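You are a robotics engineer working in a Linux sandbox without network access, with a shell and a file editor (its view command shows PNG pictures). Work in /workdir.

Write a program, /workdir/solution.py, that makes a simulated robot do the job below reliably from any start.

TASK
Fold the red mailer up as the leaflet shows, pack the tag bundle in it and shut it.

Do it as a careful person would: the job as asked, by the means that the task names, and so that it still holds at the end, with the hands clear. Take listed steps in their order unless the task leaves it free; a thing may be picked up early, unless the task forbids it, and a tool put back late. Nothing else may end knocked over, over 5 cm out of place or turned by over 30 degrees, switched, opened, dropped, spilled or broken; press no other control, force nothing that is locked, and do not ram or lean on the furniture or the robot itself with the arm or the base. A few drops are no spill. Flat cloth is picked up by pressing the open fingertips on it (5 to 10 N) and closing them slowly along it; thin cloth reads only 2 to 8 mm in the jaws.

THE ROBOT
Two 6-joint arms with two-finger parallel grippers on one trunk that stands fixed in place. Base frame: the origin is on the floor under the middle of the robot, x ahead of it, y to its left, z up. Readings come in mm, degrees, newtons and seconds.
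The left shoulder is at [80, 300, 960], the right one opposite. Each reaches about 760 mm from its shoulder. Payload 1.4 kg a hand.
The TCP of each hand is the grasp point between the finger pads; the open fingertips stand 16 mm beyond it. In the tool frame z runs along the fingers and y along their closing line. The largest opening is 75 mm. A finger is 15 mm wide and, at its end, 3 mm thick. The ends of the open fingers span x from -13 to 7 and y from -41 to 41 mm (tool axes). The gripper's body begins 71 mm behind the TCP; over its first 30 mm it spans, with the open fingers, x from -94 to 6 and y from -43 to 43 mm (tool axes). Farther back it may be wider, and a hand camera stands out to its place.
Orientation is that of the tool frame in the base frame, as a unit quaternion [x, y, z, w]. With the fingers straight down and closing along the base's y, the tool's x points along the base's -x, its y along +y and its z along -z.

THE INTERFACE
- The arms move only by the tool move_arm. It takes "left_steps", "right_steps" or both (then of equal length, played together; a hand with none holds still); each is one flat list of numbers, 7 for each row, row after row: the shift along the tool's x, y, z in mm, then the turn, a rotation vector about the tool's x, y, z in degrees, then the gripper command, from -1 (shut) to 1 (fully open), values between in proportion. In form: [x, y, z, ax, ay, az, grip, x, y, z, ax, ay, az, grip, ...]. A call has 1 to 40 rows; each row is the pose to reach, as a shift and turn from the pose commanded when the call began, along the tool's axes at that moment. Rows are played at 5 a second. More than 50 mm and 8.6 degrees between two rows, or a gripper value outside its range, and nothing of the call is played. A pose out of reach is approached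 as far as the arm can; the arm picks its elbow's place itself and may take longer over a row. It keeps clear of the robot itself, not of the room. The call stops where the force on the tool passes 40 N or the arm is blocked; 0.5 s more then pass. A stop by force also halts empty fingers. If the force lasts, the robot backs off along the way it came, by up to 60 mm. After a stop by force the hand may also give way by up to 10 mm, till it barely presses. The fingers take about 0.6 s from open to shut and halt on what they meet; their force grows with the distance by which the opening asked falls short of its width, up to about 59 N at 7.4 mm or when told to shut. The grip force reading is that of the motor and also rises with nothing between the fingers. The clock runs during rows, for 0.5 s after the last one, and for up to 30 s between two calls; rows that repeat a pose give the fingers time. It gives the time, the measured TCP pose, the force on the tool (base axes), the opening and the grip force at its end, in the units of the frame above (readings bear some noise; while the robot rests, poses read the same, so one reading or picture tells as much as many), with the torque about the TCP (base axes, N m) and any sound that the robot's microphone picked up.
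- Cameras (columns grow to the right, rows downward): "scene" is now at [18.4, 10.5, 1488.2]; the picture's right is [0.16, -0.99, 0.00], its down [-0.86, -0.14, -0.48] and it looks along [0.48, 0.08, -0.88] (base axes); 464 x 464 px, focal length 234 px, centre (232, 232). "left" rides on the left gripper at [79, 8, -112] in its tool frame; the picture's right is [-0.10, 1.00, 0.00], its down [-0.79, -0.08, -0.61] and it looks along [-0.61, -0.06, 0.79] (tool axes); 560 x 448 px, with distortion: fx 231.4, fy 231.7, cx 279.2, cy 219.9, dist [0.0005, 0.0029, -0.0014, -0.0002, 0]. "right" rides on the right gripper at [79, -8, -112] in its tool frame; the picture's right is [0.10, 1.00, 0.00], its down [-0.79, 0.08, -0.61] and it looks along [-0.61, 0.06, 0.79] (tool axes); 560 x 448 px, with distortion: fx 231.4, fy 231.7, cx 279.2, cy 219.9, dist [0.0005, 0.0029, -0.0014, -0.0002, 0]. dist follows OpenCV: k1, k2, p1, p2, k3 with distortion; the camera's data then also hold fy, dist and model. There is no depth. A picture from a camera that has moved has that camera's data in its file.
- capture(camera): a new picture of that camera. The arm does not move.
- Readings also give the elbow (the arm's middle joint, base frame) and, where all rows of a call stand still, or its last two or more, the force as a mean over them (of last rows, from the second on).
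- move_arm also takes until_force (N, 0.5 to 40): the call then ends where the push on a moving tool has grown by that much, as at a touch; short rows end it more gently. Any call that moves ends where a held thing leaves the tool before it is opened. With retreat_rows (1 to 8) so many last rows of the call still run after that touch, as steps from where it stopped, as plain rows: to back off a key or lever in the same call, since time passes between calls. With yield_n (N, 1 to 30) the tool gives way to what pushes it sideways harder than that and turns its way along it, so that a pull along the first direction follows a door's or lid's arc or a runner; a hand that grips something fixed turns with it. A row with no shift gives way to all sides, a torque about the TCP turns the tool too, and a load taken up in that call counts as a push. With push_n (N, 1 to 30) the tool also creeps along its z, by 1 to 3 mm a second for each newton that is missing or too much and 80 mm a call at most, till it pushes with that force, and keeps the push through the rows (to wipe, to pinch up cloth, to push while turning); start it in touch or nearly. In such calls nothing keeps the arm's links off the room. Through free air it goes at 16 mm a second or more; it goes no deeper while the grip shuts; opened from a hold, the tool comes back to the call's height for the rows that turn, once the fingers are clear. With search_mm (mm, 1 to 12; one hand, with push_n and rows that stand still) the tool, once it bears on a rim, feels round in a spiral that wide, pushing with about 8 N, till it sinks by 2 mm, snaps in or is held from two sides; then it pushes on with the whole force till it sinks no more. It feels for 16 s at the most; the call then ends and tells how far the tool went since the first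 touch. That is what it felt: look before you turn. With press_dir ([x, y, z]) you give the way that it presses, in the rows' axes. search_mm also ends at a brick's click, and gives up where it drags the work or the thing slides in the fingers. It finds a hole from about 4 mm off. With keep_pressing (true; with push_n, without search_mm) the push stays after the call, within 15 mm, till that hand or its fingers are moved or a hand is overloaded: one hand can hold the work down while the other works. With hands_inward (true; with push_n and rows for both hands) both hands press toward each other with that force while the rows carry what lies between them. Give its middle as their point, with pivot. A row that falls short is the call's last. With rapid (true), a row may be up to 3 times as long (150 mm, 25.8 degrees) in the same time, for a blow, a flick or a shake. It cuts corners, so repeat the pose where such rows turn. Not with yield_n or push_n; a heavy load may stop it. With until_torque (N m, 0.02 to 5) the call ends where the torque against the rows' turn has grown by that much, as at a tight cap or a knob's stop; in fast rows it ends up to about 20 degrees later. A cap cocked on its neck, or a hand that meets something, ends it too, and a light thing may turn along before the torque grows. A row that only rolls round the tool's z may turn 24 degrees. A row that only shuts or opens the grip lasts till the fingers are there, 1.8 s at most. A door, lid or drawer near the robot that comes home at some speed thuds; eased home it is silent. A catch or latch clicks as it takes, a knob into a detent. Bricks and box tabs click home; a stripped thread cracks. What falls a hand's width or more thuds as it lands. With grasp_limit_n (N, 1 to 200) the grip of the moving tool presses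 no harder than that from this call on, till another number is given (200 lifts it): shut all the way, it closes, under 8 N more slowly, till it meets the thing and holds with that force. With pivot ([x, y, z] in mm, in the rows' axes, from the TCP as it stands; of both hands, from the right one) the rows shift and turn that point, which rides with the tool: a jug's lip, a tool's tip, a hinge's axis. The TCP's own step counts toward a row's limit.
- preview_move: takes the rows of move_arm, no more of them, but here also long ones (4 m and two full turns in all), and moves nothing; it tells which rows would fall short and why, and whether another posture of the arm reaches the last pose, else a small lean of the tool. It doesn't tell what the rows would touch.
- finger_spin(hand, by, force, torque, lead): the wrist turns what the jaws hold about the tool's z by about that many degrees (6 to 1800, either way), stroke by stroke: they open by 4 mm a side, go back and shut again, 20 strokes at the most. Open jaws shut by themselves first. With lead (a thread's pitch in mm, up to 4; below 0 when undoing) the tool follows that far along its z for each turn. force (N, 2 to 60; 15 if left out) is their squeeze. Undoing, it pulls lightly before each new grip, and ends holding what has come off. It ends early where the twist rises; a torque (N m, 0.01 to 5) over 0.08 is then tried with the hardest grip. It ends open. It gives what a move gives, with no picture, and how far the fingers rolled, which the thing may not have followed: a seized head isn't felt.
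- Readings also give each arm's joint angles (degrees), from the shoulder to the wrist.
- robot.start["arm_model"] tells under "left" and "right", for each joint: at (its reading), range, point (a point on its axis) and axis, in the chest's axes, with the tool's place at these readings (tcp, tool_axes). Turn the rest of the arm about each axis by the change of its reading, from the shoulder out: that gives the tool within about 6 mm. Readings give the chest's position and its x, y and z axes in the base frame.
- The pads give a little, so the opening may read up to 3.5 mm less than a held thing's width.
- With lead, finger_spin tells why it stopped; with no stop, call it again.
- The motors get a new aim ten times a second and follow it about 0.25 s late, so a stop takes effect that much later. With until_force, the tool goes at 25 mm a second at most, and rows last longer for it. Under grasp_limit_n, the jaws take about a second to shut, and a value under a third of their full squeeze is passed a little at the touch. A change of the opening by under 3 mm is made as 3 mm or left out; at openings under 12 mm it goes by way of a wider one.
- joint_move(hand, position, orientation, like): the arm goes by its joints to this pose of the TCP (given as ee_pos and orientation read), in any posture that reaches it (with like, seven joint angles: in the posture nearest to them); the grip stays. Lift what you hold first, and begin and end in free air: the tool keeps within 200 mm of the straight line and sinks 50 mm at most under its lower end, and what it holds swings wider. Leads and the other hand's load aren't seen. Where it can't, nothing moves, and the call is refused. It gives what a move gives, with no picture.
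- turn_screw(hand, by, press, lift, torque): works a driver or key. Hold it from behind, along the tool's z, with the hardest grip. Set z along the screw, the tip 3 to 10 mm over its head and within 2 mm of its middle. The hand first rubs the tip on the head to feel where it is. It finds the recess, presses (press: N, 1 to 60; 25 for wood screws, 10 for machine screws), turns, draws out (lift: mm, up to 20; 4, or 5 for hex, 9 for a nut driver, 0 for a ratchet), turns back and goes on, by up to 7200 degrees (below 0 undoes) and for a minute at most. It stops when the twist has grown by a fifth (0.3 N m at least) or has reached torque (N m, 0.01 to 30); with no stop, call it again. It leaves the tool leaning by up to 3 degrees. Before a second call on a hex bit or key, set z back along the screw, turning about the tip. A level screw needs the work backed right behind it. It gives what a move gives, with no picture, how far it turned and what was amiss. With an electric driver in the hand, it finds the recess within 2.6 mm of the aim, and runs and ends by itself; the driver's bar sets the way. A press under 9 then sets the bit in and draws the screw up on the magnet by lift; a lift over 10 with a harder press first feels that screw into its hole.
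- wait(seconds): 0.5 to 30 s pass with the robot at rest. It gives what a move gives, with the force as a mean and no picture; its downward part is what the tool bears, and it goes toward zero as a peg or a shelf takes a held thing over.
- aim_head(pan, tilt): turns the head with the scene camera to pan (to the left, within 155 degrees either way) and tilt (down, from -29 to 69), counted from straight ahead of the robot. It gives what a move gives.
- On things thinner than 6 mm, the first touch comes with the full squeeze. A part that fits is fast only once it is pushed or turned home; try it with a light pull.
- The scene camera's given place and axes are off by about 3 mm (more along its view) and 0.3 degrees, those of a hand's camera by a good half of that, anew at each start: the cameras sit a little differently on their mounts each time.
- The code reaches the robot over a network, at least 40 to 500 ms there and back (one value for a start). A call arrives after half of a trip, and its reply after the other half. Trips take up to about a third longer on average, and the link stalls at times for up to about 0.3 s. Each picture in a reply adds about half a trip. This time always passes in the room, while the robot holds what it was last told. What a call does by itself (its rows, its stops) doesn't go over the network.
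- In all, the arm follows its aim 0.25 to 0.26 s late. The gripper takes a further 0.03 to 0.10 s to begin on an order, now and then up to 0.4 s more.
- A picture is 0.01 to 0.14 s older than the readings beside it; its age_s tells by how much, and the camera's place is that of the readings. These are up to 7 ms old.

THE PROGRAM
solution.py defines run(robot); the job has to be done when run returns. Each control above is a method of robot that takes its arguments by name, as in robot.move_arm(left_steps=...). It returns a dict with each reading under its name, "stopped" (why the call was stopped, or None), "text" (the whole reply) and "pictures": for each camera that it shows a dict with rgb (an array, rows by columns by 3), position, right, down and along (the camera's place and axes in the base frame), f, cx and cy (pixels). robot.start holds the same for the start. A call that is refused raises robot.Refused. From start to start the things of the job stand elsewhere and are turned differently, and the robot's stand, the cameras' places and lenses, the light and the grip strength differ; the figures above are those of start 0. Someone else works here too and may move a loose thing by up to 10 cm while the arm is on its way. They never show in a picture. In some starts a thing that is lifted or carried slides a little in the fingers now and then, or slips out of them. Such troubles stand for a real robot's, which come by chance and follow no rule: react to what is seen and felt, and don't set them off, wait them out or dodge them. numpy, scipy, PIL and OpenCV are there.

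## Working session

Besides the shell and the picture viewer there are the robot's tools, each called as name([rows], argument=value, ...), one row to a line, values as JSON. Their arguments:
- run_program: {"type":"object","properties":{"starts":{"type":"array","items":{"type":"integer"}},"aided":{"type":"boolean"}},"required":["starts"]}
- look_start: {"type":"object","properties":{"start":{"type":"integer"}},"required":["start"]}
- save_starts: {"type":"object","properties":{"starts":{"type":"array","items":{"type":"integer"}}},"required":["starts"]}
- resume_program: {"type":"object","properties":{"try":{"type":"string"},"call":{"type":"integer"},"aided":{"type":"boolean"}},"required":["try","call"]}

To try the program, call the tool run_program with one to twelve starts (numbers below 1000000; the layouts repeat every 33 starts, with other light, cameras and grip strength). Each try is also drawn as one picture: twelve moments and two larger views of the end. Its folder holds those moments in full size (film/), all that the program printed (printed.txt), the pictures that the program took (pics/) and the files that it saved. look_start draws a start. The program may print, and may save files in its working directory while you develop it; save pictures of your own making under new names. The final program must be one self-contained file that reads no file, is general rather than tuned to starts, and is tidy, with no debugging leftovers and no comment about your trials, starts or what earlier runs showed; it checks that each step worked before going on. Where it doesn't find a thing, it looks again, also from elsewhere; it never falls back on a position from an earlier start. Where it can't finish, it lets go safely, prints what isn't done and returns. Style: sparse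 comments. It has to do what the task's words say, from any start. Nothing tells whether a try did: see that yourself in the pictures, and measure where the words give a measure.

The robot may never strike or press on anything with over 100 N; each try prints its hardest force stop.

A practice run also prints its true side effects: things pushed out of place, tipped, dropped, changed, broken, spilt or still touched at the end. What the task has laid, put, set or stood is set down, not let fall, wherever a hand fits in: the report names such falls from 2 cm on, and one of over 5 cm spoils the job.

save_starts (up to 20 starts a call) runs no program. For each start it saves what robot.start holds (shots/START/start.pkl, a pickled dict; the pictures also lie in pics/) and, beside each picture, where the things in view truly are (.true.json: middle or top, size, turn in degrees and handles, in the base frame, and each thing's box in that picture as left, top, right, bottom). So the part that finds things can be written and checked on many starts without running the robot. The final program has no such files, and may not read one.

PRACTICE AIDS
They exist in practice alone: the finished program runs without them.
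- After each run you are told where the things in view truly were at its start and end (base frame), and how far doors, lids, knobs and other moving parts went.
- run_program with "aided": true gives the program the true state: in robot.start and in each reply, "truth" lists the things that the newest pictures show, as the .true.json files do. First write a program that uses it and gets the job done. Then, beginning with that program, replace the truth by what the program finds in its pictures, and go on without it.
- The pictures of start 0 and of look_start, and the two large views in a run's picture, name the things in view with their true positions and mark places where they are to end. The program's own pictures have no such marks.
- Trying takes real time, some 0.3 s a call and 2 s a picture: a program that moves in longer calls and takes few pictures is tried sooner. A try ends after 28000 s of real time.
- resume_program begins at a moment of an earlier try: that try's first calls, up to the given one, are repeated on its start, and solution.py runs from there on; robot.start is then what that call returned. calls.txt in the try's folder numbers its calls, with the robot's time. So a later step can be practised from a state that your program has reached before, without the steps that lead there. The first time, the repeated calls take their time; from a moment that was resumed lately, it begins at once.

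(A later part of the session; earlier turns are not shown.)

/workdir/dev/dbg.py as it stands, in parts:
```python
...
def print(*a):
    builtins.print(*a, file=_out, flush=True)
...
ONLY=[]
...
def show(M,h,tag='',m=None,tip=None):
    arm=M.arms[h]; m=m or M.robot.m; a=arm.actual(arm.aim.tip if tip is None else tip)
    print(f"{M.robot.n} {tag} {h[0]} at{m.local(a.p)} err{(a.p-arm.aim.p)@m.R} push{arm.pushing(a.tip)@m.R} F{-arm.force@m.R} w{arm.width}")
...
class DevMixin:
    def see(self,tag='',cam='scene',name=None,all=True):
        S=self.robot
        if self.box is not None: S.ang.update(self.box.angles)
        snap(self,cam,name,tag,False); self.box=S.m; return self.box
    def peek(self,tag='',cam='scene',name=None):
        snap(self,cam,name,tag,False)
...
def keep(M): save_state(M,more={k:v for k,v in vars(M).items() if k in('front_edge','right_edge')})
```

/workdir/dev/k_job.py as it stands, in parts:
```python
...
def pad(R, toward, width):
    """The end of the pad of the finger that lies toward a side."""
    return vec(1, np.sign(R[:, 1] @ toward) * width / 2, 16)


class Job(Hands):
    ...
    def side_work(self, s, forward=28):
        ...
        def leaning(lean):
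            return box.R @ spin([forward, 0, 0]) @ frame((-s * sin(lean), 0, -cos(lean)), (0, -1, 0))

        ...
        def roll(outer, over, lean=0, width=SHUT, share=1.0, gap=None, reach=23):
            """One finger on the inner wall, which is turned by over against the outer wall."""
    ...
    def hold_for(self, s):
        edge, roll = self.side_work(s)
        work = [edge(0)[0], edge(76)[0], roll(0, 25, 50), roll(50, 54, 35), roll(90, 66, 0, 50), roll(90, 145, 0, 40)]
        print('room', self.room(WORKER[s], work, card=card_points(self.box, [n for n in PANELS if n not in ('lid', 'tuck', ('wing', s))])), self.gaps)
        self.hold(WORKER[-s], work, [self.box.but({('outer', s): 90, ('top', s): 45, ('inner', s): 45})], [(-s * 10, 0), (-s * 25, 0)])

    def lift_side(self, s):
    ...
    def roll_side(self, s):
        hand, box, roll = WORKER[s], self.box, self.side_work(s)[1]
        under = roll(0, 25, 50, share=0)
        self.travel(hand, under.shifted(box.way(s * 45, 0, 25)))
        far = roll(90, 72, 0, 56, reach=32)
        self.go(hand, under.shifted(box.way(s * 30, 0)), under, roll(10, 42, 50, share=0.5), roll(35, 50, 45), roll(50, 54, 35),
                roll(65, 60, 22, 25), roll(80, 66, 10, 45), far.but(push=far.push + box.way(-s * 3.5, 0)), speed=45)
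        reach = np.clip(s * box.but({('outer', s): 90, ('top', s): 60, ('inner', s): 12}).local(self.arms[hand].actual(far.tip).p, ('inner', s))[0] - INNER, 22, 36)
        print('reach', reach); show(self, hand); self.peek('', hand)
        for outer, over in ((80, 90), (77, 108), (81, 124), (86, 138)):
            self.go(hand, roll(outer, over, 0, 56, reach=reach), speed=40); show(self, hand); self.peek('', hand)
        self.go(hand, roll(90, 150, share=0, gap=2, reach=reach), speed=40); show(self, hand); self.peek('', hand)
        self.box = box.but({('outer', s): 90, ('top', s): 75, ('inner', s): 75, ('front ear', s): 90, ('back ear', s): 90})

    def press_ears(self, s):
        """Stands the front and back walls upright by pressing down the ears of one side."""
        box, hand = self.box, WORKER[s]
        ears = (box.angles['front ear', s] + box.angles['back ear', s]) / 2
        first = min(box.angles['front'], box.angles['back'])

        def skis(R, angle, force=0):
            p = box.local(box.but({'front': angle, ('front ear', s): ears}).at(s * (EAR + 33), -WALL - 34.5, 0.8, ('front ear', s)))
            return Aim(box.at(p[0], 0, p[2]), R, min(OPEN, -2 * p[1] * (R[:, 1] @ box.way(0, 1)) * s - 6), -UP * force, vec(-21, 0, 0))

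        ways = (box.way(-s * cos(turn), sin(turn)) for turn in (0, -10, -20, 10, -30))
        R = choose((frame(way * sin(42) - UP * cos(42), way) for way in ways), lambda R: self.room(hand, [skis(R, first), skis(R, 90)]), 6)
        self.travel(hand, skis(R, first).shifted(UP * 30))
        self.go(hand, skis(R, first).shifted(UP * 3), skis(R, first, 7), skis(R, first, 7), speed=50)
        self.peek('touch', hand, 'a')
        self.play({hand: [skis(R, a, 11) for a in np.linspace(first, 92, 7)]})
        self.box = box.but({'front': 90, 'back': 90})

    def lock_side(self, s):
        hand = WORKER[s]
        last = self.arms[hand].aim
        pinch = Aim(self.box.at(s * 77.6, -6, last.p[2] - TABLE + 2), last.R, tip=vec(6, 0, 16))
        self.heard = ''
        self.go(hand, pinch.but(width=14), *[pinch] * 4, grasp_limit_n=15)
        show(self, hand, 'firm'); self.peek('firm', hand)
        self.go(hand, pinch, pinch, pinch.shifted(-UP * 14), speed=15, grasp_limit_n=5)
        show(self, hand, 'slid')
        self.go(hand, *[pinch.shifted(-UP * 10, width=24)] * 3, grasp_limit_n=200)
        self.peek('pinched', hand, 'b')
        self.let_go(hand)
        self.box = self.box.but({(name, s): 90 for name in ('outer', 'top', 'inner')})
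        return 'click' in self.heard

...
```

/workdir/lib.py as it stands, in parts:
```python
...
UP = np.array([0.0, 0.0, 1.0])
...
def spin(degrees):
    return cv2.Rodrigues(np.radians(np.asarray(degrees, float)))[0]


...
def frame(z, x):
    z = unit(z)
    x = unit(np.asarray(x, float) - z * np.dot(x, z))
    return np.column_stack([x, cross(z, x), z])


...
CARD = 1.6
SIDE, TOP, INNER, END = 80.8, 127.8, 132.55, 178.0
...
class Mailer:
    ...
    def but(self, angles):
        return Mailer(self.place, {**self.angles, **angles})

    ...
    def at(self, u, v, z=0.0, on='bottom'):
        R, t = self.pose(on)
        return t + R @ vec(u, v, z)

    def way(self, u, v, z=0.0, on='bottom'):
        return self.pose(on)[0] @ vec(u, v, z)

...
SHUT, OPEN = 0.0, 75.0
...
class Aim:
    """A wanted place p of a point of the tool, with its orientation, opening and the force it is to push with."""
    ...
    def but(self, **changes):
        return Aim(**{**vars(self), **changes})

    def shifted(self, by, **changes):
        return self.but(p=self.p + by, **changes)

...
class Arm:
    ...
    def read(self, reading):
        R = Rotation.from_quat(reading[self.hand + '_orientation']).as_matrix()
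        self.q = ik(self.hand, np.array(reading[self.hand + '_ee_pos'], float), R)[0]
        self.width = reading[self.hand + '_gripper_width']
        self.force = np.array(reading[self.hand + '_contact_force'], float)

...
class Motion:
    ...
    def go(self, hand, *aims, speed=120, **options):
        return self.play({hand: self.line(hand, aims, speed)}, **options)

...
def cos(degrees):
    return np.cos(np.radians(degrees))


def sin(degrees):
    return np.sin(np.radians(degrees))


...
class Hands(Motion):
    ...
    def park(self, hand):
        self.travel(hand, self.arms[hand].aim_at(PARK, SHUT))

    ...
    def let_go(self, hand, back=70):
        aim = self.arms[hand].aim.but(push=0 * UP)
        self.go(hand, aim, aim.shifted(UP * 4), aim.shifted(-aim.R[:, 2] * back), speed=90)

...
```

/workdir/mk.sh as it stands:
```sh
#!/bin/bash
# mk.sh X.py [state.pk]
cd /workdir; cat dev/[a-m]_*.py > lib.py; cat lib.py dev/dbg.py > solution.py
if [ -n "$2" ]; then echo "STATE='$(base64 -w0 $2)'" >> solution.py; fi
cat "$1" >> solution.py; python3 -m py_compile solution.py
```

resume_program(try="047_start11", call=191, aided=true)

```text
start 11: the program ran to its end; ended at 445 s after 43 calls; force stops 0; side effects: none; picture: runs/052_start11/film.png
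truly, at the start (base frame, mm): red mailer middle [410.0, -9.0, 741.0], turned -77.0 degrees; tag bundle middle [531.0, -178.0, 751.0], turned 91.0 degrees; red mailer inside top [414.0, -8.0, 742.0], turned -77.0 degrees; red mailer left front ear middle [323.0, 72.0, 741.0], turned to -0.0 degrees (shut 90.0, open 0.0); red mailer left wall top middle [382.0, 118.0, 741.0], turned to -0.0 degrees (shut 90.0, open 0.0); red mailer left outer wall middle [388.0, 93.0, 741.0], turned to -0.0 degrees (shut 90.0, open 0.0); red mailer left inner wall middle [376.0, 143.0, 741.0], turned to 0.0 degrees (shut 90.0, open 0.0); red mailer front wall middle [343.0, -24.0, 741.0], turned to 0.0 degrees (shut 90.0, open 0.0); red mailer left back ear middle [455.0, 101.0, 741.0], turned to 0.0 degrees (shut 90.0, open 0.0); red mailer back wall middle [478.0, 6.0, 741.0], turned to -0.0 degrees (shut 90.0, open 0.0); red mailer left lid wing middle [527.0, 109.0, 741.0], turned to 0.0 degrees (shut 90.0, open 0.0); red mailer right front ear middle [365.0, -119.0, 741.0], turned to -0.0 degrees (shut 90.0, open 0.0); red mailer lid middle [545.0, 21.0, 741.0], turned to -0.0 degrees (shut 90.0, open 0.0); red mailer right outer wall middle [433.0, -111.0, 741.0], turned to -0.0 degrees (shut 90.0, open 0.0); red mailer right back ear middle [498.0, -90.0, 741.0], turned to 0.0 degrees (shut 90.0, open 0.0); red mailer right wall top middle [439.0, -136.0, 741.0], turned to -0.0 degrees (shut 90.0, open 0.0)
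truly, at the end (base frame, mm): red mailer middle [413.0, 104.0, 741.0], turned -89.0 degrees; tag bundle middle [413.0, 102.0, 753.0], turned -89.0 degrees; red mailer inside top [417.0, 104.0, 742.0], turned -89.0 degrees; red mailer left wall top middle [412.0, 214.0, 779.0], turned to 52.5 degrees (shut 90.0, open 0.0); red mailer left inner wall middle [412.0, 196.0, 796.0], turned to 39.5 degrees (shut 90.0, open 0.0); red mailer left front ear middle [384.0, 183.0, 764.0], turned to 85.2 degrees (shut 90.0, open 0.0); red mailer left lid wing middle [476.0, 194.0, 832.0], turned to 0.1 degrees (shut 90.0, open 0.0); red mailer left outer wall middle [412.0, 200.0, 759.0], turned to 49.7 degrees (shut 90.0, open 0.0); red mailer left back ear middle [440.0, 184.0, 764.0], turned to 84.2 degrees (shut 90.0, open 0.0)
truly, parts that move: red mailer left front ear turns from 90 (shut) to 0 (open) degrees: -0 at the start, -0 to 90 on the way, 85.2 at the end; red mailer left wall top turns from 90 (shut) to 0 (open) degrees: -0 at the start, -0 to 95.4 on the way, 52.5 at the end; red mailer left outer wall turns from 90 (shut) to 0 (open) degrees: -0 at the start, -0 to 90.5 on the way, 49.7 at the end; red mailer left inner wall turns from 90 (shut) to 0 (open) degrees: 0 at the start, 0 to 76.9 on the way, 39.5 at the end; red mailer front wall turns from 90 (shut) to 0 (open) degrees: 0 at the start, 0 to 89 on the way, 87.3 at the end; red mailer left back ear turns from 90 (shut) to 0 (open) degrees: 0 at the start, 0 to 90 on the way, 84.2 at the end; red mailer back wall turns from 90 (shut) to 0 (open) degrees: -0 at the start, -0 to 87.8 on the way, 87.1 at the end; red mailer left lid wing turns from 90 (shut) to 0 (open) degrees: 0 at the start, 0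 to 0.1 on the way, 0.1 at the end
```

```bash
cd /workdir; ./o | cut -c1-150
```

```text
runs/052_start11
      [411.6 102.3 -89.8]  Lo=1 Lfe=85 Lbe=84
room 17.107078873735873 [ 32.9  32.1  68.4  68.4  63.5 134.3  17.1  22.3 149.7]
      [411.7 102.3 -89.7]  Lt=19 Li=4 Lfe=85 Lbe=84
reach 36.0
11  l at[-36.4  -4.1  66.5] err[11.4  1.8  4.2] push[ 2.1  1.7 -6.8] F[ 2.2  2.9 -0.8] w56.2
      [411.7 102.3 -89.7]  Lo=90 Lt=54 Li=16 Lfe=90 Lbe=90
13  l at[-43.8  -3.9  61.5] err[7.1 2.  3.5] push[ 0.1  1.4 -4.5] F[ 0.7  1.7 -2.3] w56.2
      [411.7 102.3 -89.7]  Lo=88 Lt=61 Li=16 Lfe=89 Lbe=89
15  l at[-47.3  -5.7  49.3] err[5.  0.2 1.5] push[-0.2  0.6 -3. ] F[-1.1 -0.4 -3.8] w56.2
      [411.7 102.3 -89.7]  Lo=84 Lt=81 Li=16 Lfe=89 Lbe=89
17  l at[-51.3  -7.6  35.4] err[ 0.1 -1.7 -0.2] push[ 0.8  1.4 -4.8] F[ 4.2  3.3 -4.9] w55.8
      [411.7 102.2 -89.7]  Lo=84 Lt=76 Li=48 Lfe=89 Lbe=89
19  l at[-52.2  -8.1  25.4] err[ 1.1 -2.2  0.2] push[ 0.9  1.2 -7. ] F[-0.1 -0.6 -2.9] w56.2
      [411.7 102.2 -89.7]  Lo=87 Lt=86 Li=51 Lfe=89 Lbe=89
21  l at[-55.3  -5.4  19.6] err[2.3 0.5 1.4] push[-0.   1.3 -4.1] F[ 0.1 -0.3 -0.1] w26.6
      [411.7 102.2 -89.7]  Lo=88 Lt=94 Li=53 Lfe=89 Lbe=89
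23 firm l at[-74.6  -5.3  19.5] err[ 3.1  0.6 -0.8] push[-1.1 -2.7  5.2] F[-0.8 -2.3 -0.8] w14.8
     firm [411.7 102.2 -89.7]  Lo=90 Lt=95 Li=67 Lfe=90 Lbe=90
25 slid l at[-75.3  -2.1  11.5] err[2.3 3.8 5.3] push[  1.1   5.5 -16.7] F[  0.2   2.1 -10. ] w15.5
     pinched [411.7 102.2 -89.7]  Lo=89 Lt=91 Li=71 Lfe=89 Lbe=89
False
      [412.  102.5 -89.9]  Lo=51 Lt=52 Li=40 Lfe=86 Lbe=85
      [411.9 102.6 -89.9]  Lo=51 Li=40 Lfe=86 Lbe=85
STATE 32
     over [412.  102.6 -89.9]  Lo=51 Lt=52 Li=40 Lfe=86 Lbe=85
36 grasped r at[286. 147.   6.] err[1.2 0.4 1. ] push[ 1.  -0.6 -2. ] F[ 2.7 -7.1 -2.4] w54.4
37 carried r at[-3.3 -4.1 66. ] err[ 0.6 -2.1 -0.6] push[ 0.1  0.2 -0.3] F[-5.3  4.9  1.1] w54.4
     over [411.9 102.6 -89.8]  Li=40 Lfe=86 Lbe=85
     packed [412.9 103.7 -89.2]  Li=40 Lfe=85 Lbe=84
{'name': 'tag bundle', 'centre': [413.0, 102.0, 753.0], 'size': [105.0, 55.0, 22.0], 'yaw': -89.0, 'tilt': 0, 'foot_top_z': [742.0, 764.0]}
      [413.1 103.7 -89.3]  Lo=50 Lt=52 Li=40 Lfe=85 Lbe=84
STATE 43
```

```bash
cd /workdir; python3 - <<'E'
s=open('dev/k_job.py').read()
s=s.replace("return box.R @ spin([forward, 0, 0]) @ frame((-s * sin(lean), 0, -cos(lean)), (0, -1, 0))","return box.R @ spin([0, s * lean, 0]) @ spin([forward, 0, 0]) @ frame(-UP, (0, -1, 0))")
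a=s.index("        far = roll(90, 72, 0, 56, reach=32)"); b=s.index("    def press_ears")
s=s[:a]+'''        self.go(hand, under.shifted(box.way(s * 30, 0)), under, roll(10, 42, 50, share=0.5), roll(35, 50, 45), roll(50, 54, 35),
                roll(65, 60, 22, 25), roll(80, 66, 10, 45), roll(90, 75, 0, 56, reach=30), speed=45)
        show(self, hand); self.peek('', hand)
        for outer, over, lean, width in ((88, 105, -5, 56), (88, 130, -12, 54), (90, 152, -20, 42)):
            self.go(hand, roll(outer, over, lean, width, reach=32), speed=45); show(self, hand); self.peek('', hand)
        self.box = box.but({('outer', s): 90, ('top', s): 75, ('inner', s): 75, ('front ear', s): 90, ('back ear', s): 90})

'''+s[b:]
a=s.index("        last = self.arms[hand].aim\n        pinch ="); b=s.index("        self.go(hand, *[pinch.shifted(-UP * 10, width=24)]")
s=s[:a]+'''        R = self.arms[hand].aim.R
        self.heard = ''

        def pinch(u, z, width=None):
            gap = (SIDE + CARD / 2 - u) * cos(20) + (48.6 - z) * sin(20)
            return Aim(self.box.at(s * u, -6, z), R, gap if width is None else width, tip=pad(R, self.box.way(-s, 0), gap) + (5, 0, 0))
        self.go(hand, pinch(62, 19), pinch(62, 19), speed=40)
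        show(self, hand, 'near'); self.peek('', hand)
        self.go(hand, pinch(68, 20.5, SHUT), *[pinch(75.2, 22.5, SHUT)] * 4, grasp_limit_n=30)
        show(self, hand, 'firm'); self.peek('firm', hand, 'f')
        pinch = pinch(75.2, 22.5, SHUT)
        self.go(hand, pinch, pinch, pinch.shifted(-UP * 12), speed=15, grasp_limit_n=5)
        show(self, hand, 'slid'); self.peek('', hand)
'''+s[b:]
s=s.replace("pinch.shifted(-UP * 10, width=24)","pinch.shifted(-UP * 5, width=34)")
open('dev/k_job.py','w').write(s)
E
cat > dev/x1.py <<'E'
def main(M,S):
    ONLY[:]='Lo Lt Li Lfe Lbe'.split()
    M.box=M.box.but({'back':88}); M.see()
    M.hold_for(-1); M.lift_side(-1); keep(M); M.roll_side(-1); keep(M); print(M.lock_side(-1)); M.let_go('right'); M.park('left'); M.see(); keep(M)
E
./mk.sh dev/x1.py runs/047_start11/state5.pk
```

```text
(no output)
```

resume_program(try="047_start11", call=191, aided=true)

```text
start 11: the program ran to its end; ended at 410 s after 30 calls; force stops 0; side effects: tag mailer is still touched; picture: runs/053_start11/film.png
truly, at the start (base frame, mm): red mailer middle [410.0, -9.0, 741.0], turned -77.0 degrees; tag bundle middle [531.0, -178.0, 751.0], turned 91.0 degrees; red mailer inside top [414.0, -8.0, 742.0], turned -77.0 degrees; red mailer left front ear middle [323.0, 72.0, 741.0], turned to -0.0 degrees (shut 90.0, open 0.0); red mailer left wall top middle [382.0, 118.0, 741.0], turned to -0.0 degrees (shut 90.0, open 0.0); red mailer left outer wall middle [388.0, 93.0, 741.0], turned to -0.0 degrees (shut 90.0, open 0.0); red mailer left inner wall middle [376.0, 143.0, 741.0], turned to 0.0 degrees (shut 90.0, open 0.0); red mailer front wall middle [343.0, -24.0, 741.0], turned to 0.0 degrees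 (shut 90.0, open 0.0); red mailer left back ear middle [455.0, 101.0, 741.0], turned to 0.0 degrees (shut 90.0, open 0.0); red mailer back wall middle [478.0, 6.0, 741.0], turned to -0.0 degrees (shut 90.0, open 0.0); red mailer left lid wing middle [527.0, 109.0, 741.0], turned to 0.0 degrees (shut 90.0, open 0.0); red mailer right front ear middle [365.0, -119.0, 741.0], turned to -0.0 degrees (shut 90.0, open 0.0); red mailer lid middle [545.0, 21.0, 741.0], turned to -0.0 degrees (shut 90.0, open 0.0); red mailer right outer wall middle [433.0, -111.0, 741.0], turned to -0.0 degrees (shut 90.0, open 0.0); red mailer right back ear middle [498.0, -90.0, 741.0], turned to 0.0 degrees (shut 90.0, open 0.0); red mailer right wall top middle [439.0, -136.0, 741.0], turned to -0.0 degrees (shut 90.0, open 0.0)
truly, at the end (base frame, mm): red mailer middle [412.0, 102.0, 741.0], turned -90.0 degrees; red mailer inside top [416.0, 102.0, 742.0], turned -90.0 degrees; red mailer right inner wall middle [412.0, 26.0, 765.0], turned to 92.5 degrees (shut 90.0, open 0.0); red mailer right outer wall middle [412.0, 21.0, 765.0], turned to 89.4 degrees (shut 90.0, open 0.0); red mailer front wall middle [365.0, 102.0, 764.0], turned to 89.0 degrees (shut 90.0, open 0.0); red mailer right wall top middle [412.0, 23.0, 788.0], turned to 86.6 degrees (shut 90.0, open 0.0); red mailer back wall middle [459.0, 102.0, 765.0], turned to 87.8 degrees (shut 90.0, open 0.0); red mailer lid middle [474.0, 102.0, 831.0], turned to -16.3 degrees (shut 90.0, open 0.0); red mailer left front ear middle [385.0, 182.0, 763.0], turned to 85.2 degrees (shut 90.0, open 0.0); red mailer right lid wing middle [475.0, 13.0, 832.0], turned to 0.1 degrees (shut 90.0, open 0.0); red mailer left back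 ear middle [439.0, 183.0, 763.0], turned to 84.2 degrees (shut 90.0, open 0.0); red mailer left outer wall middle [412.0, 200.0, 758.0], turned to 45.3 degrees (shut 90.0, open 0.0); red mailer left inner wall middle [411.0, 207.0, 800.0], turned to 25.1 degrees (shut 90.0, open 0.0); red mailer left wall top middle [411.0, 216.0, 777.0], turned to 44.0 degrees (shut 90.0, open 0.0); red mailer left lid wing middle [474.0, 192.0, 832.0], turned to 0.1 degrees (shut 90.0, open 0.0); red mailer tuck flap middle [494.0, 102.0, 892.0], turned to 1.1 degrees (shut 90.0, open 0.0)
truly, parts that move: red mailer left front ear turns from 90 (shut) to 0 (open) degrees: -0 at the start, -0 to 90 on the way, 85.2 at the end; red mailer left wall top turns from 90 (shut) to 0 (open) degrees: -0 at the start, -0 to 87 on the way, 44 at the end; red mailer left outer wall turns from 90 (shut) to 0 (open) degrees: -0 at the start, -0 to 90.5 on the way, 45.3 at the end; red mailer left inner wall turns from 90 (shut) to 0 (open) degrees: 0 at the start, 0 to 49.3 on the way, 25.1 at the end; red mailer front wall turns from 90 (shut) to 0 (open) degrees: 0 at the start, 0 to 89 on the way, 89 at the end; red mailer left back ear turns from 90 (shut) to 0 (open) degrees: 0 at the start, 0 to 90 on the way, 84.2 at the end; red mailer back wall turns from 90 (shut) to 0 (open) degrees: -0 at the start, -0 to 87.8 on the way, 87.8 at the end; red mailer left lid wing turns from 90 (shut) to 0 (open) degrees: 0 at the start, 0 to 0.1 on the way, 0.1 at the end
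```

```bash
cd /workdir; ./o | cut -c1-150
```

```text
runs/053_start11
      [411.6 102.3 -89.8]  Lo=1 Lfe=85 Lbe=84
room 20.84047777348644 [ 33.   32.1  68.4  68.4  64.5 122.1  20.8  22.3 178.8]
      [411.7 102.3 -89.7]  Lt=19 Li=4 Lfe=85 Lbe=84
STATE 9
11  l at[-50.   -6.1  60.1] err[-0.9 -0.2 -0. ] push[ 1.8  0.3 -3.7] F[ 2.8  4.3 -2.4] w56.2
      [411.7 102.3 -89.7]  Lo=90 Lt=57 Li=15 Lfe=90 Lbe=90
13  l at[-55.8  -8.4  47.7] err[-8.3 -2.5  3.3] push[  5.3   6.6 -20.9] F[  8.1   3.9 -10.9] w55.4
      [411.7 102.2 -89.7]  Lo=83 Lt=87 Li=15 Lfe=89 Lbe=89
   ! 15 ['the left forearm leant on something, up to 10 N']
15  l at[-67.7  -8.4  41.9] err[-15.2  -2.5  11.1] push[  3.3  14.1 -42.9] F[ 14.3   7.1 -26.5] w54.7
      [411.7 102.2 -89.7]  Lo=80 Lt=74 Li=41 Lfe=88 Lbe=88
   ! 17 ['left hand out of reach, approached as far as the arm can: row 1 (row 1: the arm would meet the other arm; short by 6.0 mm and 4.0 degrees)',
17  l at[-86.5   0.8  47.8] err[0. 0. 0.] push[0. 0. 0.] F[ 12.9   3.9 -21.8] w48.6
      [411.7 102.2 -89.7]  Lo=79 Lt=72 Li=45 Lfe=88 Lbe=88
STATE 18
   ! 19 ['left hand out of reach, approached as far as the arm can: row 1 (row 1: the arm would meet the other arm; short by 6.0 mm and 0.0 degrees)',
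19 near l at[-78.8   8.8  48.4] err[0. 0. 0.] push[0. 0. 0.] F[ 10.2   4.7 -17.9] w37.8
      [411.7 102.1 -89.7]  Lo=79 Lt=68 Li=49 Lfe=88 Lbe=88
   ! 21 ['left hand out of reach, approached as far as the arm can: row 1 (row 1: the arm would meet the other arm; short by 13.0 mm and 1.0 degrees)'
21 firm l at[-74.9  13.6  47.7] err[0. 0. 0.] push[0. 0. 0.] F[  6.4  -1.3 -10.1] w14.8
     firm [411.9 102.1 -89.8]  Lo=85 Lt=79 Li=44 Lfe=89 Lbe=89
   ! 23 ['left hand out of reach, approached as far as the arm can: row 1 (row 1: the arm would meet the other arm; short by 3.0 mm and 1.0 degrees)',
23 slid l at[-75.3  13.3  47.6] err[0. 0. 0.] push[0. 0. 0.] F[  8.9   4.4 -11.8] w11.5
      [411.9 102.1 -89.8]  Lo=86 Lt=83 Li=44 Lfe=89 Lbe=89
   ! 25 ['left hand out of reach, approached as far as the arm can: row 1 (row 1: the arm would meet the other arm; short by 15.0 mm and 2.0 degrees)'
     pinched [411.9 102.2 -89.8]  Lo=84 Lt=80 Li=40 Lfe=89 Lbe=89
   ! 27 ['left hand out of reach, approached as far as the arm can: row 4 (row 4: the arm would meet the other arm; short by 19.0 mm and 0.0 degrees)'
False
   ! 28 ['right hand out of reach, approached as far as the arm can: row 2 (row 2: the arm would meet the other arm; short by 16.0 mm and 3.0 degrees)
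   ! 29 ['the right forearm leant on something, up to 13 N']
      [411.8 102.1 -89.7]  Lo=45 Lt=44 Li=25 Lfe=85 Lbe=84
STATE 30
```

```bash
cd /workdir && ls && wc -l dev/*.py
```

```text
__pycache__
dev
lib.py
mk.sh
o
pics
runs
sheet.py
shots
solution.py
start0
tab.py
v
  115 dev/a_kin.py
   94 dev/b_model.py
  105 dev/c_view.py
  173 dev/d_arm.py
  119 dev/dbg.py
   64 dev/e_room.py
   17 dev/edges.py
  189 dev/f_hands.py
   24 dev/fitb.py
   30 dev/fitc.py
  264 dev/k_job.py
   11 dev/layouts.py
    3 dev/mom.py
   60 dev/mosaic.py
   28 dev/ops.py
   16 dev/ortho.py
   15 dev/vis0.py
    4 dev/x1.py
 1331 total
```

```bash
cd /workdir && cat dev/k_job.py
```

```text
# ---------------------------------------------------------------- the job

LENGTH = {'front': 157, 'back': 157, 'lid': 145, 'tuck': 137, 'outer': 93, 'top': 87, 'ear': 43, 'wing': 83}
WORKER = {-1: 'left', 1: 'right'}


def moment(kind, angle):
    """What it takes to fold a crease so far, in N mm."""
    return 0.028 * LENGTH[kind] * np.clip(0.41 * angle + 8, 0, max(angle, 0))


def pad(R, toward, width):
    """The end of the pad of the finger that lies toward a side."""
    return vec(1, np.sign(R[:, 1] @ toward) * width / 2, 16)


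class Job(Hands):
    def pry(self, hand, edge, angles, force):
        """Lifts a flat flap by the friction of a pad on its cut edge."""
        def pushed(angle, along, down=0, out=0):
            aim, inward = edge(angle)
            return aim.shifted(-inward * out, push=inward * along - UP * down)
        self.travel(hand, pushed(0, 0, out=4).shifted(UP * 30))
        self.go(hand, pushed(0, 0, out=4).shifted(UP * 3), speed=80)
        touch = (0, 1, 4), (0, 5, 4), (0, 5, 4), (3, 5, 2), (6, 4), (6, 4), (force(0) + 1, 2.5), (force(0), 1)
        self.play({hand: [pushed(0, *x) for x in touch] + [pushed(a, force(a)) for a in angles]})
        return pushed(angles[-1], 0), pushed(angles[-1] * 0.8, 0, out=22)

    def lid_grip(self, box, back, bend, depth=62, width=SHUT, push=0 * UP):
        box = box.but({'back': back, 'lid': bend})
        return Aim(box.at(0, LID, CARD / 2, 'lid'), frame(box.way(0, -1, 0, 'lid'), box.way(-1, 0)), width, push, vec(1, 0, 16 + depth))

    def back_wall(self):
        box, hand = self.box, 'left'

        def edge(chord):
            R, r = frame(box.way(0, -sin(4), -cos(4)), box.way(-1, 0)), TIP - WALL - min(chord, 45) ** 2 / 400
            return (Aim(box.at(0, WALL + r * cos(chord), r * sin(chord) + 0.2), R, 70, tip=pad(R, box.way(0, 1), 70)),
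                    box.way(0, -cos(chord), -sin(chord)))

        def folded(back, bend, share=1.0):
            force = (moment('back', back) + moment('lid', -bend)) / (LID - WALL)
            return self.lid_grip(box, back, bend, push=share * force * box.way(0, -sin(back), cos(back)))

        self.hold('right', [edge(0)[0], edge(40)[0], folded(90, 0), folded(140, -45)], [box.but({'back': 140, 'lid': -45})],
                  [(0, -18), (15, -18)])
        # a first lift leaves the edge just off the table, where the pad gets below it
        self.go(hand, *self.pry(hand, edge, np.arange(1, 20, 2), lambda a: 7), speed=60)
        self.peek('first')
        for _ in range(4):
            self.pry(hand, edge, np.r_[1:30:2, 31:65:3], lambda a: np.interp(a, (15, 40, 55), (4, 2, 1)))
            self.peek('64')
            self.go(hand, edge(0)[0].but(p=box.at(0, 84, 98), push=box.way(0, -1.5)), speed=70)
            if self.see().angles['back'] > 20:
                break
        else:
            raise Trouble("the lid doesn't lift")
        self.go(hand, self.lid_grip(box, 38, 48, width=30), *[self.lid_grip(box, 38, 48)] * 4, speed=60, grasp_limit_n=40)
        self.peek('pinched')
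        self.go(hand, *[folded(*x) for x in ((55, 32), (72, 16), (90, 0))], speed=60)
        self.peek('straight')
        self.go(hand, *[folded(*x) for x in ((110, -20), (125, -35), (140, -45))], speed=70)
        self.peek('over')
        self.go(hand, folded(120, -30, 0.5), folded(100, -15, 0), folded(82, 0, 0), speed=70)
        self.box = box.but({'back': 82, 'lid': 0, 'tuck': 0})

    def front_work(self, box, s=-1):
        R = frame(box.way(-0.1 * s, 0.17, -1), box.way(s, 0))

        def wall(angle, share=1.0):
            width = np.interp(angle, (0, 40, 90), (75, 70, 30))
            if angle < 80:
                p, push = box.at(s * 42, -WALL - 45.5 * cos(angle), 0.8 + 45.5 * sin(angle)) + R[:, 2] * 8, box.way(0, 4)
            else:
                p = box.but({'front': angle}).at(s * 42, -WALL - 38, 0, 'front')
                push = moment('front', angle) / 38 * box.way(0, sin(angle), cos(angle))
            return Aim(p, R, width, push * share, pad(R, box.way(0, -1), width))
        return wall

    def to_edge(self, goal):
        """Drags the blank by its lid till the front wall sticks out over the table's edge."""
        box = self.box
        self.go('left', self.lid_grip(box, 82, 0).shifted(UP * 4))
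        self.let_go('right')
        self.park('right')
        path = [Mailer(box.place + (goal - box.place) * t, box.angles) for t in np.linspace(0, 1, 21)]
        self.play({'left': [self.lid_grip(b, 82, 0).shifted(UP * 4) for b in path]})
        self.peek('carried')
        self.box = box = path[-1]
        self.hold('right', [self.lid_grip(box, 82, 0)], [box], [(104, 0), (150, 0)], 12)
        self.peek('held')
        self.go('left', self.lid_grip(box, 82, 0, width=OPEN), self.lid_grip(box, 82, 0, width=OPEN).shifted(box.way(-150, 0)), speed=100)
        self.box = box.but({'back': 72, 'lid': -12})
        self.let_go('right')
        self.park('left')
        self.park('right')

    def front_wall(self):
        box, hand = self.box, 'left'
        wall = self.front_work(box)
        self.hold('right', [wall(a) for a in range(0, 141, 20)], [box.but({'front': a}) for a in (90, 140)], [(40, 22), (25, 22)])
        start = wall(0, 0).shifted(box.way(0, -7))
        self.travel(hand, start.shifted(UP * 40))
        self.go(hand, start, speed=80)
        self.go(hand, wall(0), speed=30)
        self.play({hand: [wall(a) for a in range(0, 141, 5)] + [wall(a, 0) for a in range(135, 80, -10)]})
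        self.box = box.but({'front': 80})

    def wall_grip(self, box, u, angle, width=SHUT):
        box = box.but({'front': angle})
        return Aim(box.at(u, -WALL - 22, CARD / 2, 'front'), frame(box.way(0, 1, 0, 'front'), box.way(np.sign(u), 0)), width)

    def to_bench(self, goal):
        """Drags the box by its front wall to where the hands have room."""
        box = self.box
        self.go('left', self.wall_grip(box, -42, 78, 30), *[self.wall_grip(box, -42, 78)] * 3, speed=60, grasp_limit_n=30)
        self.let_go('right')
        self.park('right')
        steps = int(np.abs(goal - box.place).max() / 12) + 2
        self.play({'left': [self.wall_grip(Mailer(box.place + (goal - box.place) * t), -42, 78) for t in np.linspace(0, 1, steps)]})
        self.box = box = Mailer(goal, {**box.angles, 'front': 72})
        self.go('left', self.wall_grip(box, -42, 72), self.wall_grip(box, -42, 72, 30), self.wall_grip(box, -42, 72, 30), speed=60)
        self.let_go('left')

    def ear_work(self, s, wall):
        box, hand, name, t = self.box, WORKER[s], (wall + ' ear', s), 1 if wall == 'back' else -1

        def ear(angle, share=1.0):
            bent = box.but({name: angle, wall: np.interp(angle, (0, 110, 160), (box.angles[wall], 58, 45))})
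            p, turn = bent.at(s * (EAR + 29), t * (WALL + 15), -4, name), np.interp(angle, (0, 90, 160), (-10, 0, 35))
            R = facing(hand, p, box.way(-s * cos(turn) * sin(38), t * sin(turn) * sin(38), -cos(38)), box.way(-s, 0))
            return Aim(p, R, SHUT, share * moment('ear', angle) / 29 * bent.way(0, 0, 1, name), vec(1, 0, 16))
        return ear

    def fold_ear(self, s, wall):
        hand, ear = WORKER[s], self.ear_work(s, wall)
        first = self.box.angles[wall + ' ear', s] - 25
        self.travel(hand, ear(first, 0).shifted(-40 * ear(first).R[:, 2]))
        self.go(hand, ear(first, 0))
        self.play({hand: [ear(a) for a in np.linspace(first + 10, 160, 19)]})
        self.peek()
        self.play({hand: [ear(a, 0) for a in range(150, 50, -15)]})
        self.let_go(hand, 50)
        self.box = self.box.but({(wall + ' ear', s): 86, wall: 55})

    def side_work(self, s, forward=28):
        box = self.box

        def leaning(lean):
            return box.R @ spin([0, s * lean, 0]) @ spin([forward, 0, 0]) @ frame(-UP, (0, -1, 0))

        def edge(angle):
            R = leaning(4)
            return (Aim(box.at(s * (131 + 47 * cos(angle)), -22, 47 * sin(angle) + 0.2), R, 40, tip=pad(R, box.way(s, 0), 40) + (6, 0, 0)),
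                    box.way(-s * cos(angle), 0, -sin(angle)))

        def roll(outer, over, lean=0, width=SHUT, share=1.0, gap=None, reach=23):
            """One finger on the inner wall, which is turned by over against the outer wall."""
            bent = box.but({('outer', s): outer, ('top', s): over / 2, ('inner', s): over / 2})
            p, R = bent.at(s * (INNER + reach), -6, 0, ('inner', s)), leaning(lean)
            arms = [box.local(p) - box.local(bent.at(s * u, 0, 0.8, on)) for u, on in ((SIDE, 'bottom'), (130, ('top', s)))]
            force = np.linalg.solve([(-a[2], s * a[0]) for a in arms], [moment('outer', outer), moment('top', over / 2)])
            force *= share * min(1, 4.5 / max(np.linalg.norm(force), 1e-6))
            if gap is not None:
                width = SIDE + CARD / 2 + gap - s * box.local(p)[0]
            tip = pad(R, box.way(-s, 0), width + np.interp(outer + over, (170, 200), (5.6, 0))) + (5, 0, 0)
            return Aim(p, R, width, box.way(s * force[0], 0, force[1]), tip)
        return edge, roll

    def hold_for(self, s):
        edge, roll = self.side_work(s)
        work = [edge(0)[0], edge(76)[0], roll(0, 25, 50), roll(50, 54, 35), roll(90, 66, 0, 50), roll(90, 145, 0, 40)]
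        print('room', self.room(WORKER[s], work, card=card_points(self.box, [n for n in PANELS if n not in ('lid', 'tuck', ('wing', s))])), self.gaps)
        self.hold(WORKER[-s], work, [self.box.but({('outer', s): 90, ('top', s): 45, ('inner', s): 45})], [(-s * 10, 0), (-s * 25, 0)])

    def lift_side(self, s):
        hand = WORKER[s]
        for _ in range(5):
            self.go(hand, *self.pry(hand, self.side_work(s)[0], np.arange(4, 77, 6), lambda a: 4), speed=60)
            box = self.see()
            if box.at(s * END, 0, 0, ('inner', s))[2] > TABLE + 11:
                break
        else:
            raise Trouble("a side doesn't lift")

    def roll_side(self, s):
        hand, box, roll = WORKER[s], self.box, self.side_work(s)[1]
        under = roll(0, 25, 50, share=0)
        self.travel(hand, under.shifted(box.way(s * 45, 0, 25)))
        self.go(hand, under.shifted(box.way(s * 30, 0)), under, roll(10, 42, 50, share=0.5), roll(35, 50, 45), roll(50, 54, 35),
                roll(65, 60, 22, 25), roll(80, 66, 10, 45), roll(90, 75, 0, 56, reach=30), speed=45)
        show(self, hand); self.peek('', hand)
        for outer, over, lean, width in ((88, 105, -5, 56), (88, 130, -12, 54), (90, 152, -20, 42)):
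            self.go(hand, roll(outer, over, lean, width, reach=32), speed=45); show(self, hand); self.peek('', hand)
        self.box = box.but({('outer', s): 90, ('top', s): 75, ('inner', s): 75, ('front ear', s): 90, ('back ear', s): 90})

    def press_ears(self, s):
        """Stands the front and back walls upright by pressing down the ears of one side."""
        box, hand = self.box, WORKER[s]
        ears = (box.angles['front ear', s] + box.angles['back ear', s]) / 2
        first = min(box.angles['front'], box.angles['back'])

        def skis(R, angle, force=0):
            p = box.local(box.but({'front': angle, ('front ear', s): ears}).at(s * (EAR + 33), -WALL - 34.5, 0.8, ('front ear', s)))
            return Aim(box.at(p[0], 0, p[2]), R, min(OPEN, -2 * p[1] * (R[:, 1] @ box.way(0, 1)) * s - 6), -UP * force, vec(-21, 0, 0))

        ways = (box.way(-s * cos(turn), sin(turn)) for turn in (0, -10, -20, 10, -30))
        R = choose((frame(way * sin(42) - UP * cos(42), way) for way in ways), lambda R: self.room(hand, [skis(R, first), skis(R, 90)]), 6)
        self.travel(hand, skis(R, first).shifted(UP * 30))
        self.go(hand, skis(R, first).shifted(UP * 3), skis(R, first, 7), skis(R, first, 7), speed=50)
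        self.peek('touch', hand, 'a')
        self.play({hand: [skis(R, a, 11) for a in np.linspace(first, 92, 7)]})
        self.box = box.but({'front': 90, 'back': 90})

    def lock_side(self, s):
        hand = WORKER[s]
        R = self.arms[hand].aim.R
        self.heard = ''

        def pinch(u, z, width=None):
            gap = (SIDE + CARD / 2 - u) * cos(20) + (48.6 - z) * sin(20)
            return Aim(self.box.at(s * u, -6, z), R, gap if width is None else width, tip=pad(R, self.box.way(-s, 0), gap) + (5, 0, 0))
        self.go(hand, pinch(62, 19), pinch(62, 19), speed=40)
        show(self, hand, 'near'); self.peek('', hand)
        self.go(hand, pinch(68, 20.5, SHUT), *[pinch(75.2, 22.5, SHUT)] * 4, grasp_limit_n=30)
        show(self, hand, 'firm'); self.peek('firm', hand, 'f')
        pinch = pinch(75.2, 22.5, SHUT)
        self.go(hand, pinch, pinch, pinch.shifted(-UP * 12), speed=15, grasp_limit_n=5)
        show(self, hand, 'slid'); self.peek('', hand)
        self.go(hand, *[pinch.shifted(-UP * 5, width=34)] * 3, grasp_limit_n=200)
        self.peek('pinched', hand, 'b')
        self.let_go(hand)
        self.box = self.box.but({(name, s): 90 for name in ('outer', 'top', 'inner')})
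        return 'click' in self.heard

    def bundle_grips(self):
        """Pairs of grasp and drop-off that the right arm reaches."""
        bundle, box = self.bundle, self.box
        for tilt in (0, 10, 20, 30, 40):
            for turn in (0, 180):
                for flip in (1, -1):
                    R = frame(vec(-sin(tilt), 0, -cos(tilt)), vec(flip, 0, 0))
                    tip, p = lowest_tip(R) * (1, 0, 1), vec(-8 * sin(tilt), 0, 5)
                    yield (Aim(bundle.origin + bundle.R @ spin([0, 0, turn]) @ p, bundle.R @ spin([0, 0, turn]) @ R, OPEN, tip=tip),
                           Aim(box.at(*p + (0, 2, CARD)), box.R @ R, SHUT, tip=tip))

    def pack(self):
        hand = 'right'
        grasp, put = choose(self.bundle_grips(), lambda g: self.room(hand, [x.shifted(UP * up) for x in g for up in (0, 65)]), 5)
        self.travel(hand, grasp.shifted(UP * 60))
        self.peek('over', hand, 'g')
        self.bundle = Bundle([*self.robot.bundle['centre'][:2], self.robot.bundle['yaw']])
        grasp, put = choose(self.bundle_grips(), lambda g: self.room(hand, [x.shifted(UP * up) for x in g for up in (0, 65)]), 5)
        self.go(hand, grasp.shifted(UP * 40), grasp, speed=80)
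        grasp = grasp.but(width=SHUT)
        self.go(hand, *[grasp] * 6, grasp_limit_n=20)
        show(self, hand, 'grasped')
        self.go(hand, grasp.shifted(UP * 15), put.shifted(self.box.way(175, -8, 15)), put.shifted(self.box.way(150, -8, 60)), put.shifted(self.box.way(0, -4, 60)), speed=120)
        show(self, hand, 'carried')
        self.peek('over', hand, 'g')
        self.go(hand, put.shifted(UP * 6), put.but(push=-UP * 3), speed=50)
        self.go(hand, *[put.but(width=62)] * 3, put.shifted(UP * 70, width=62), speed=80)
```

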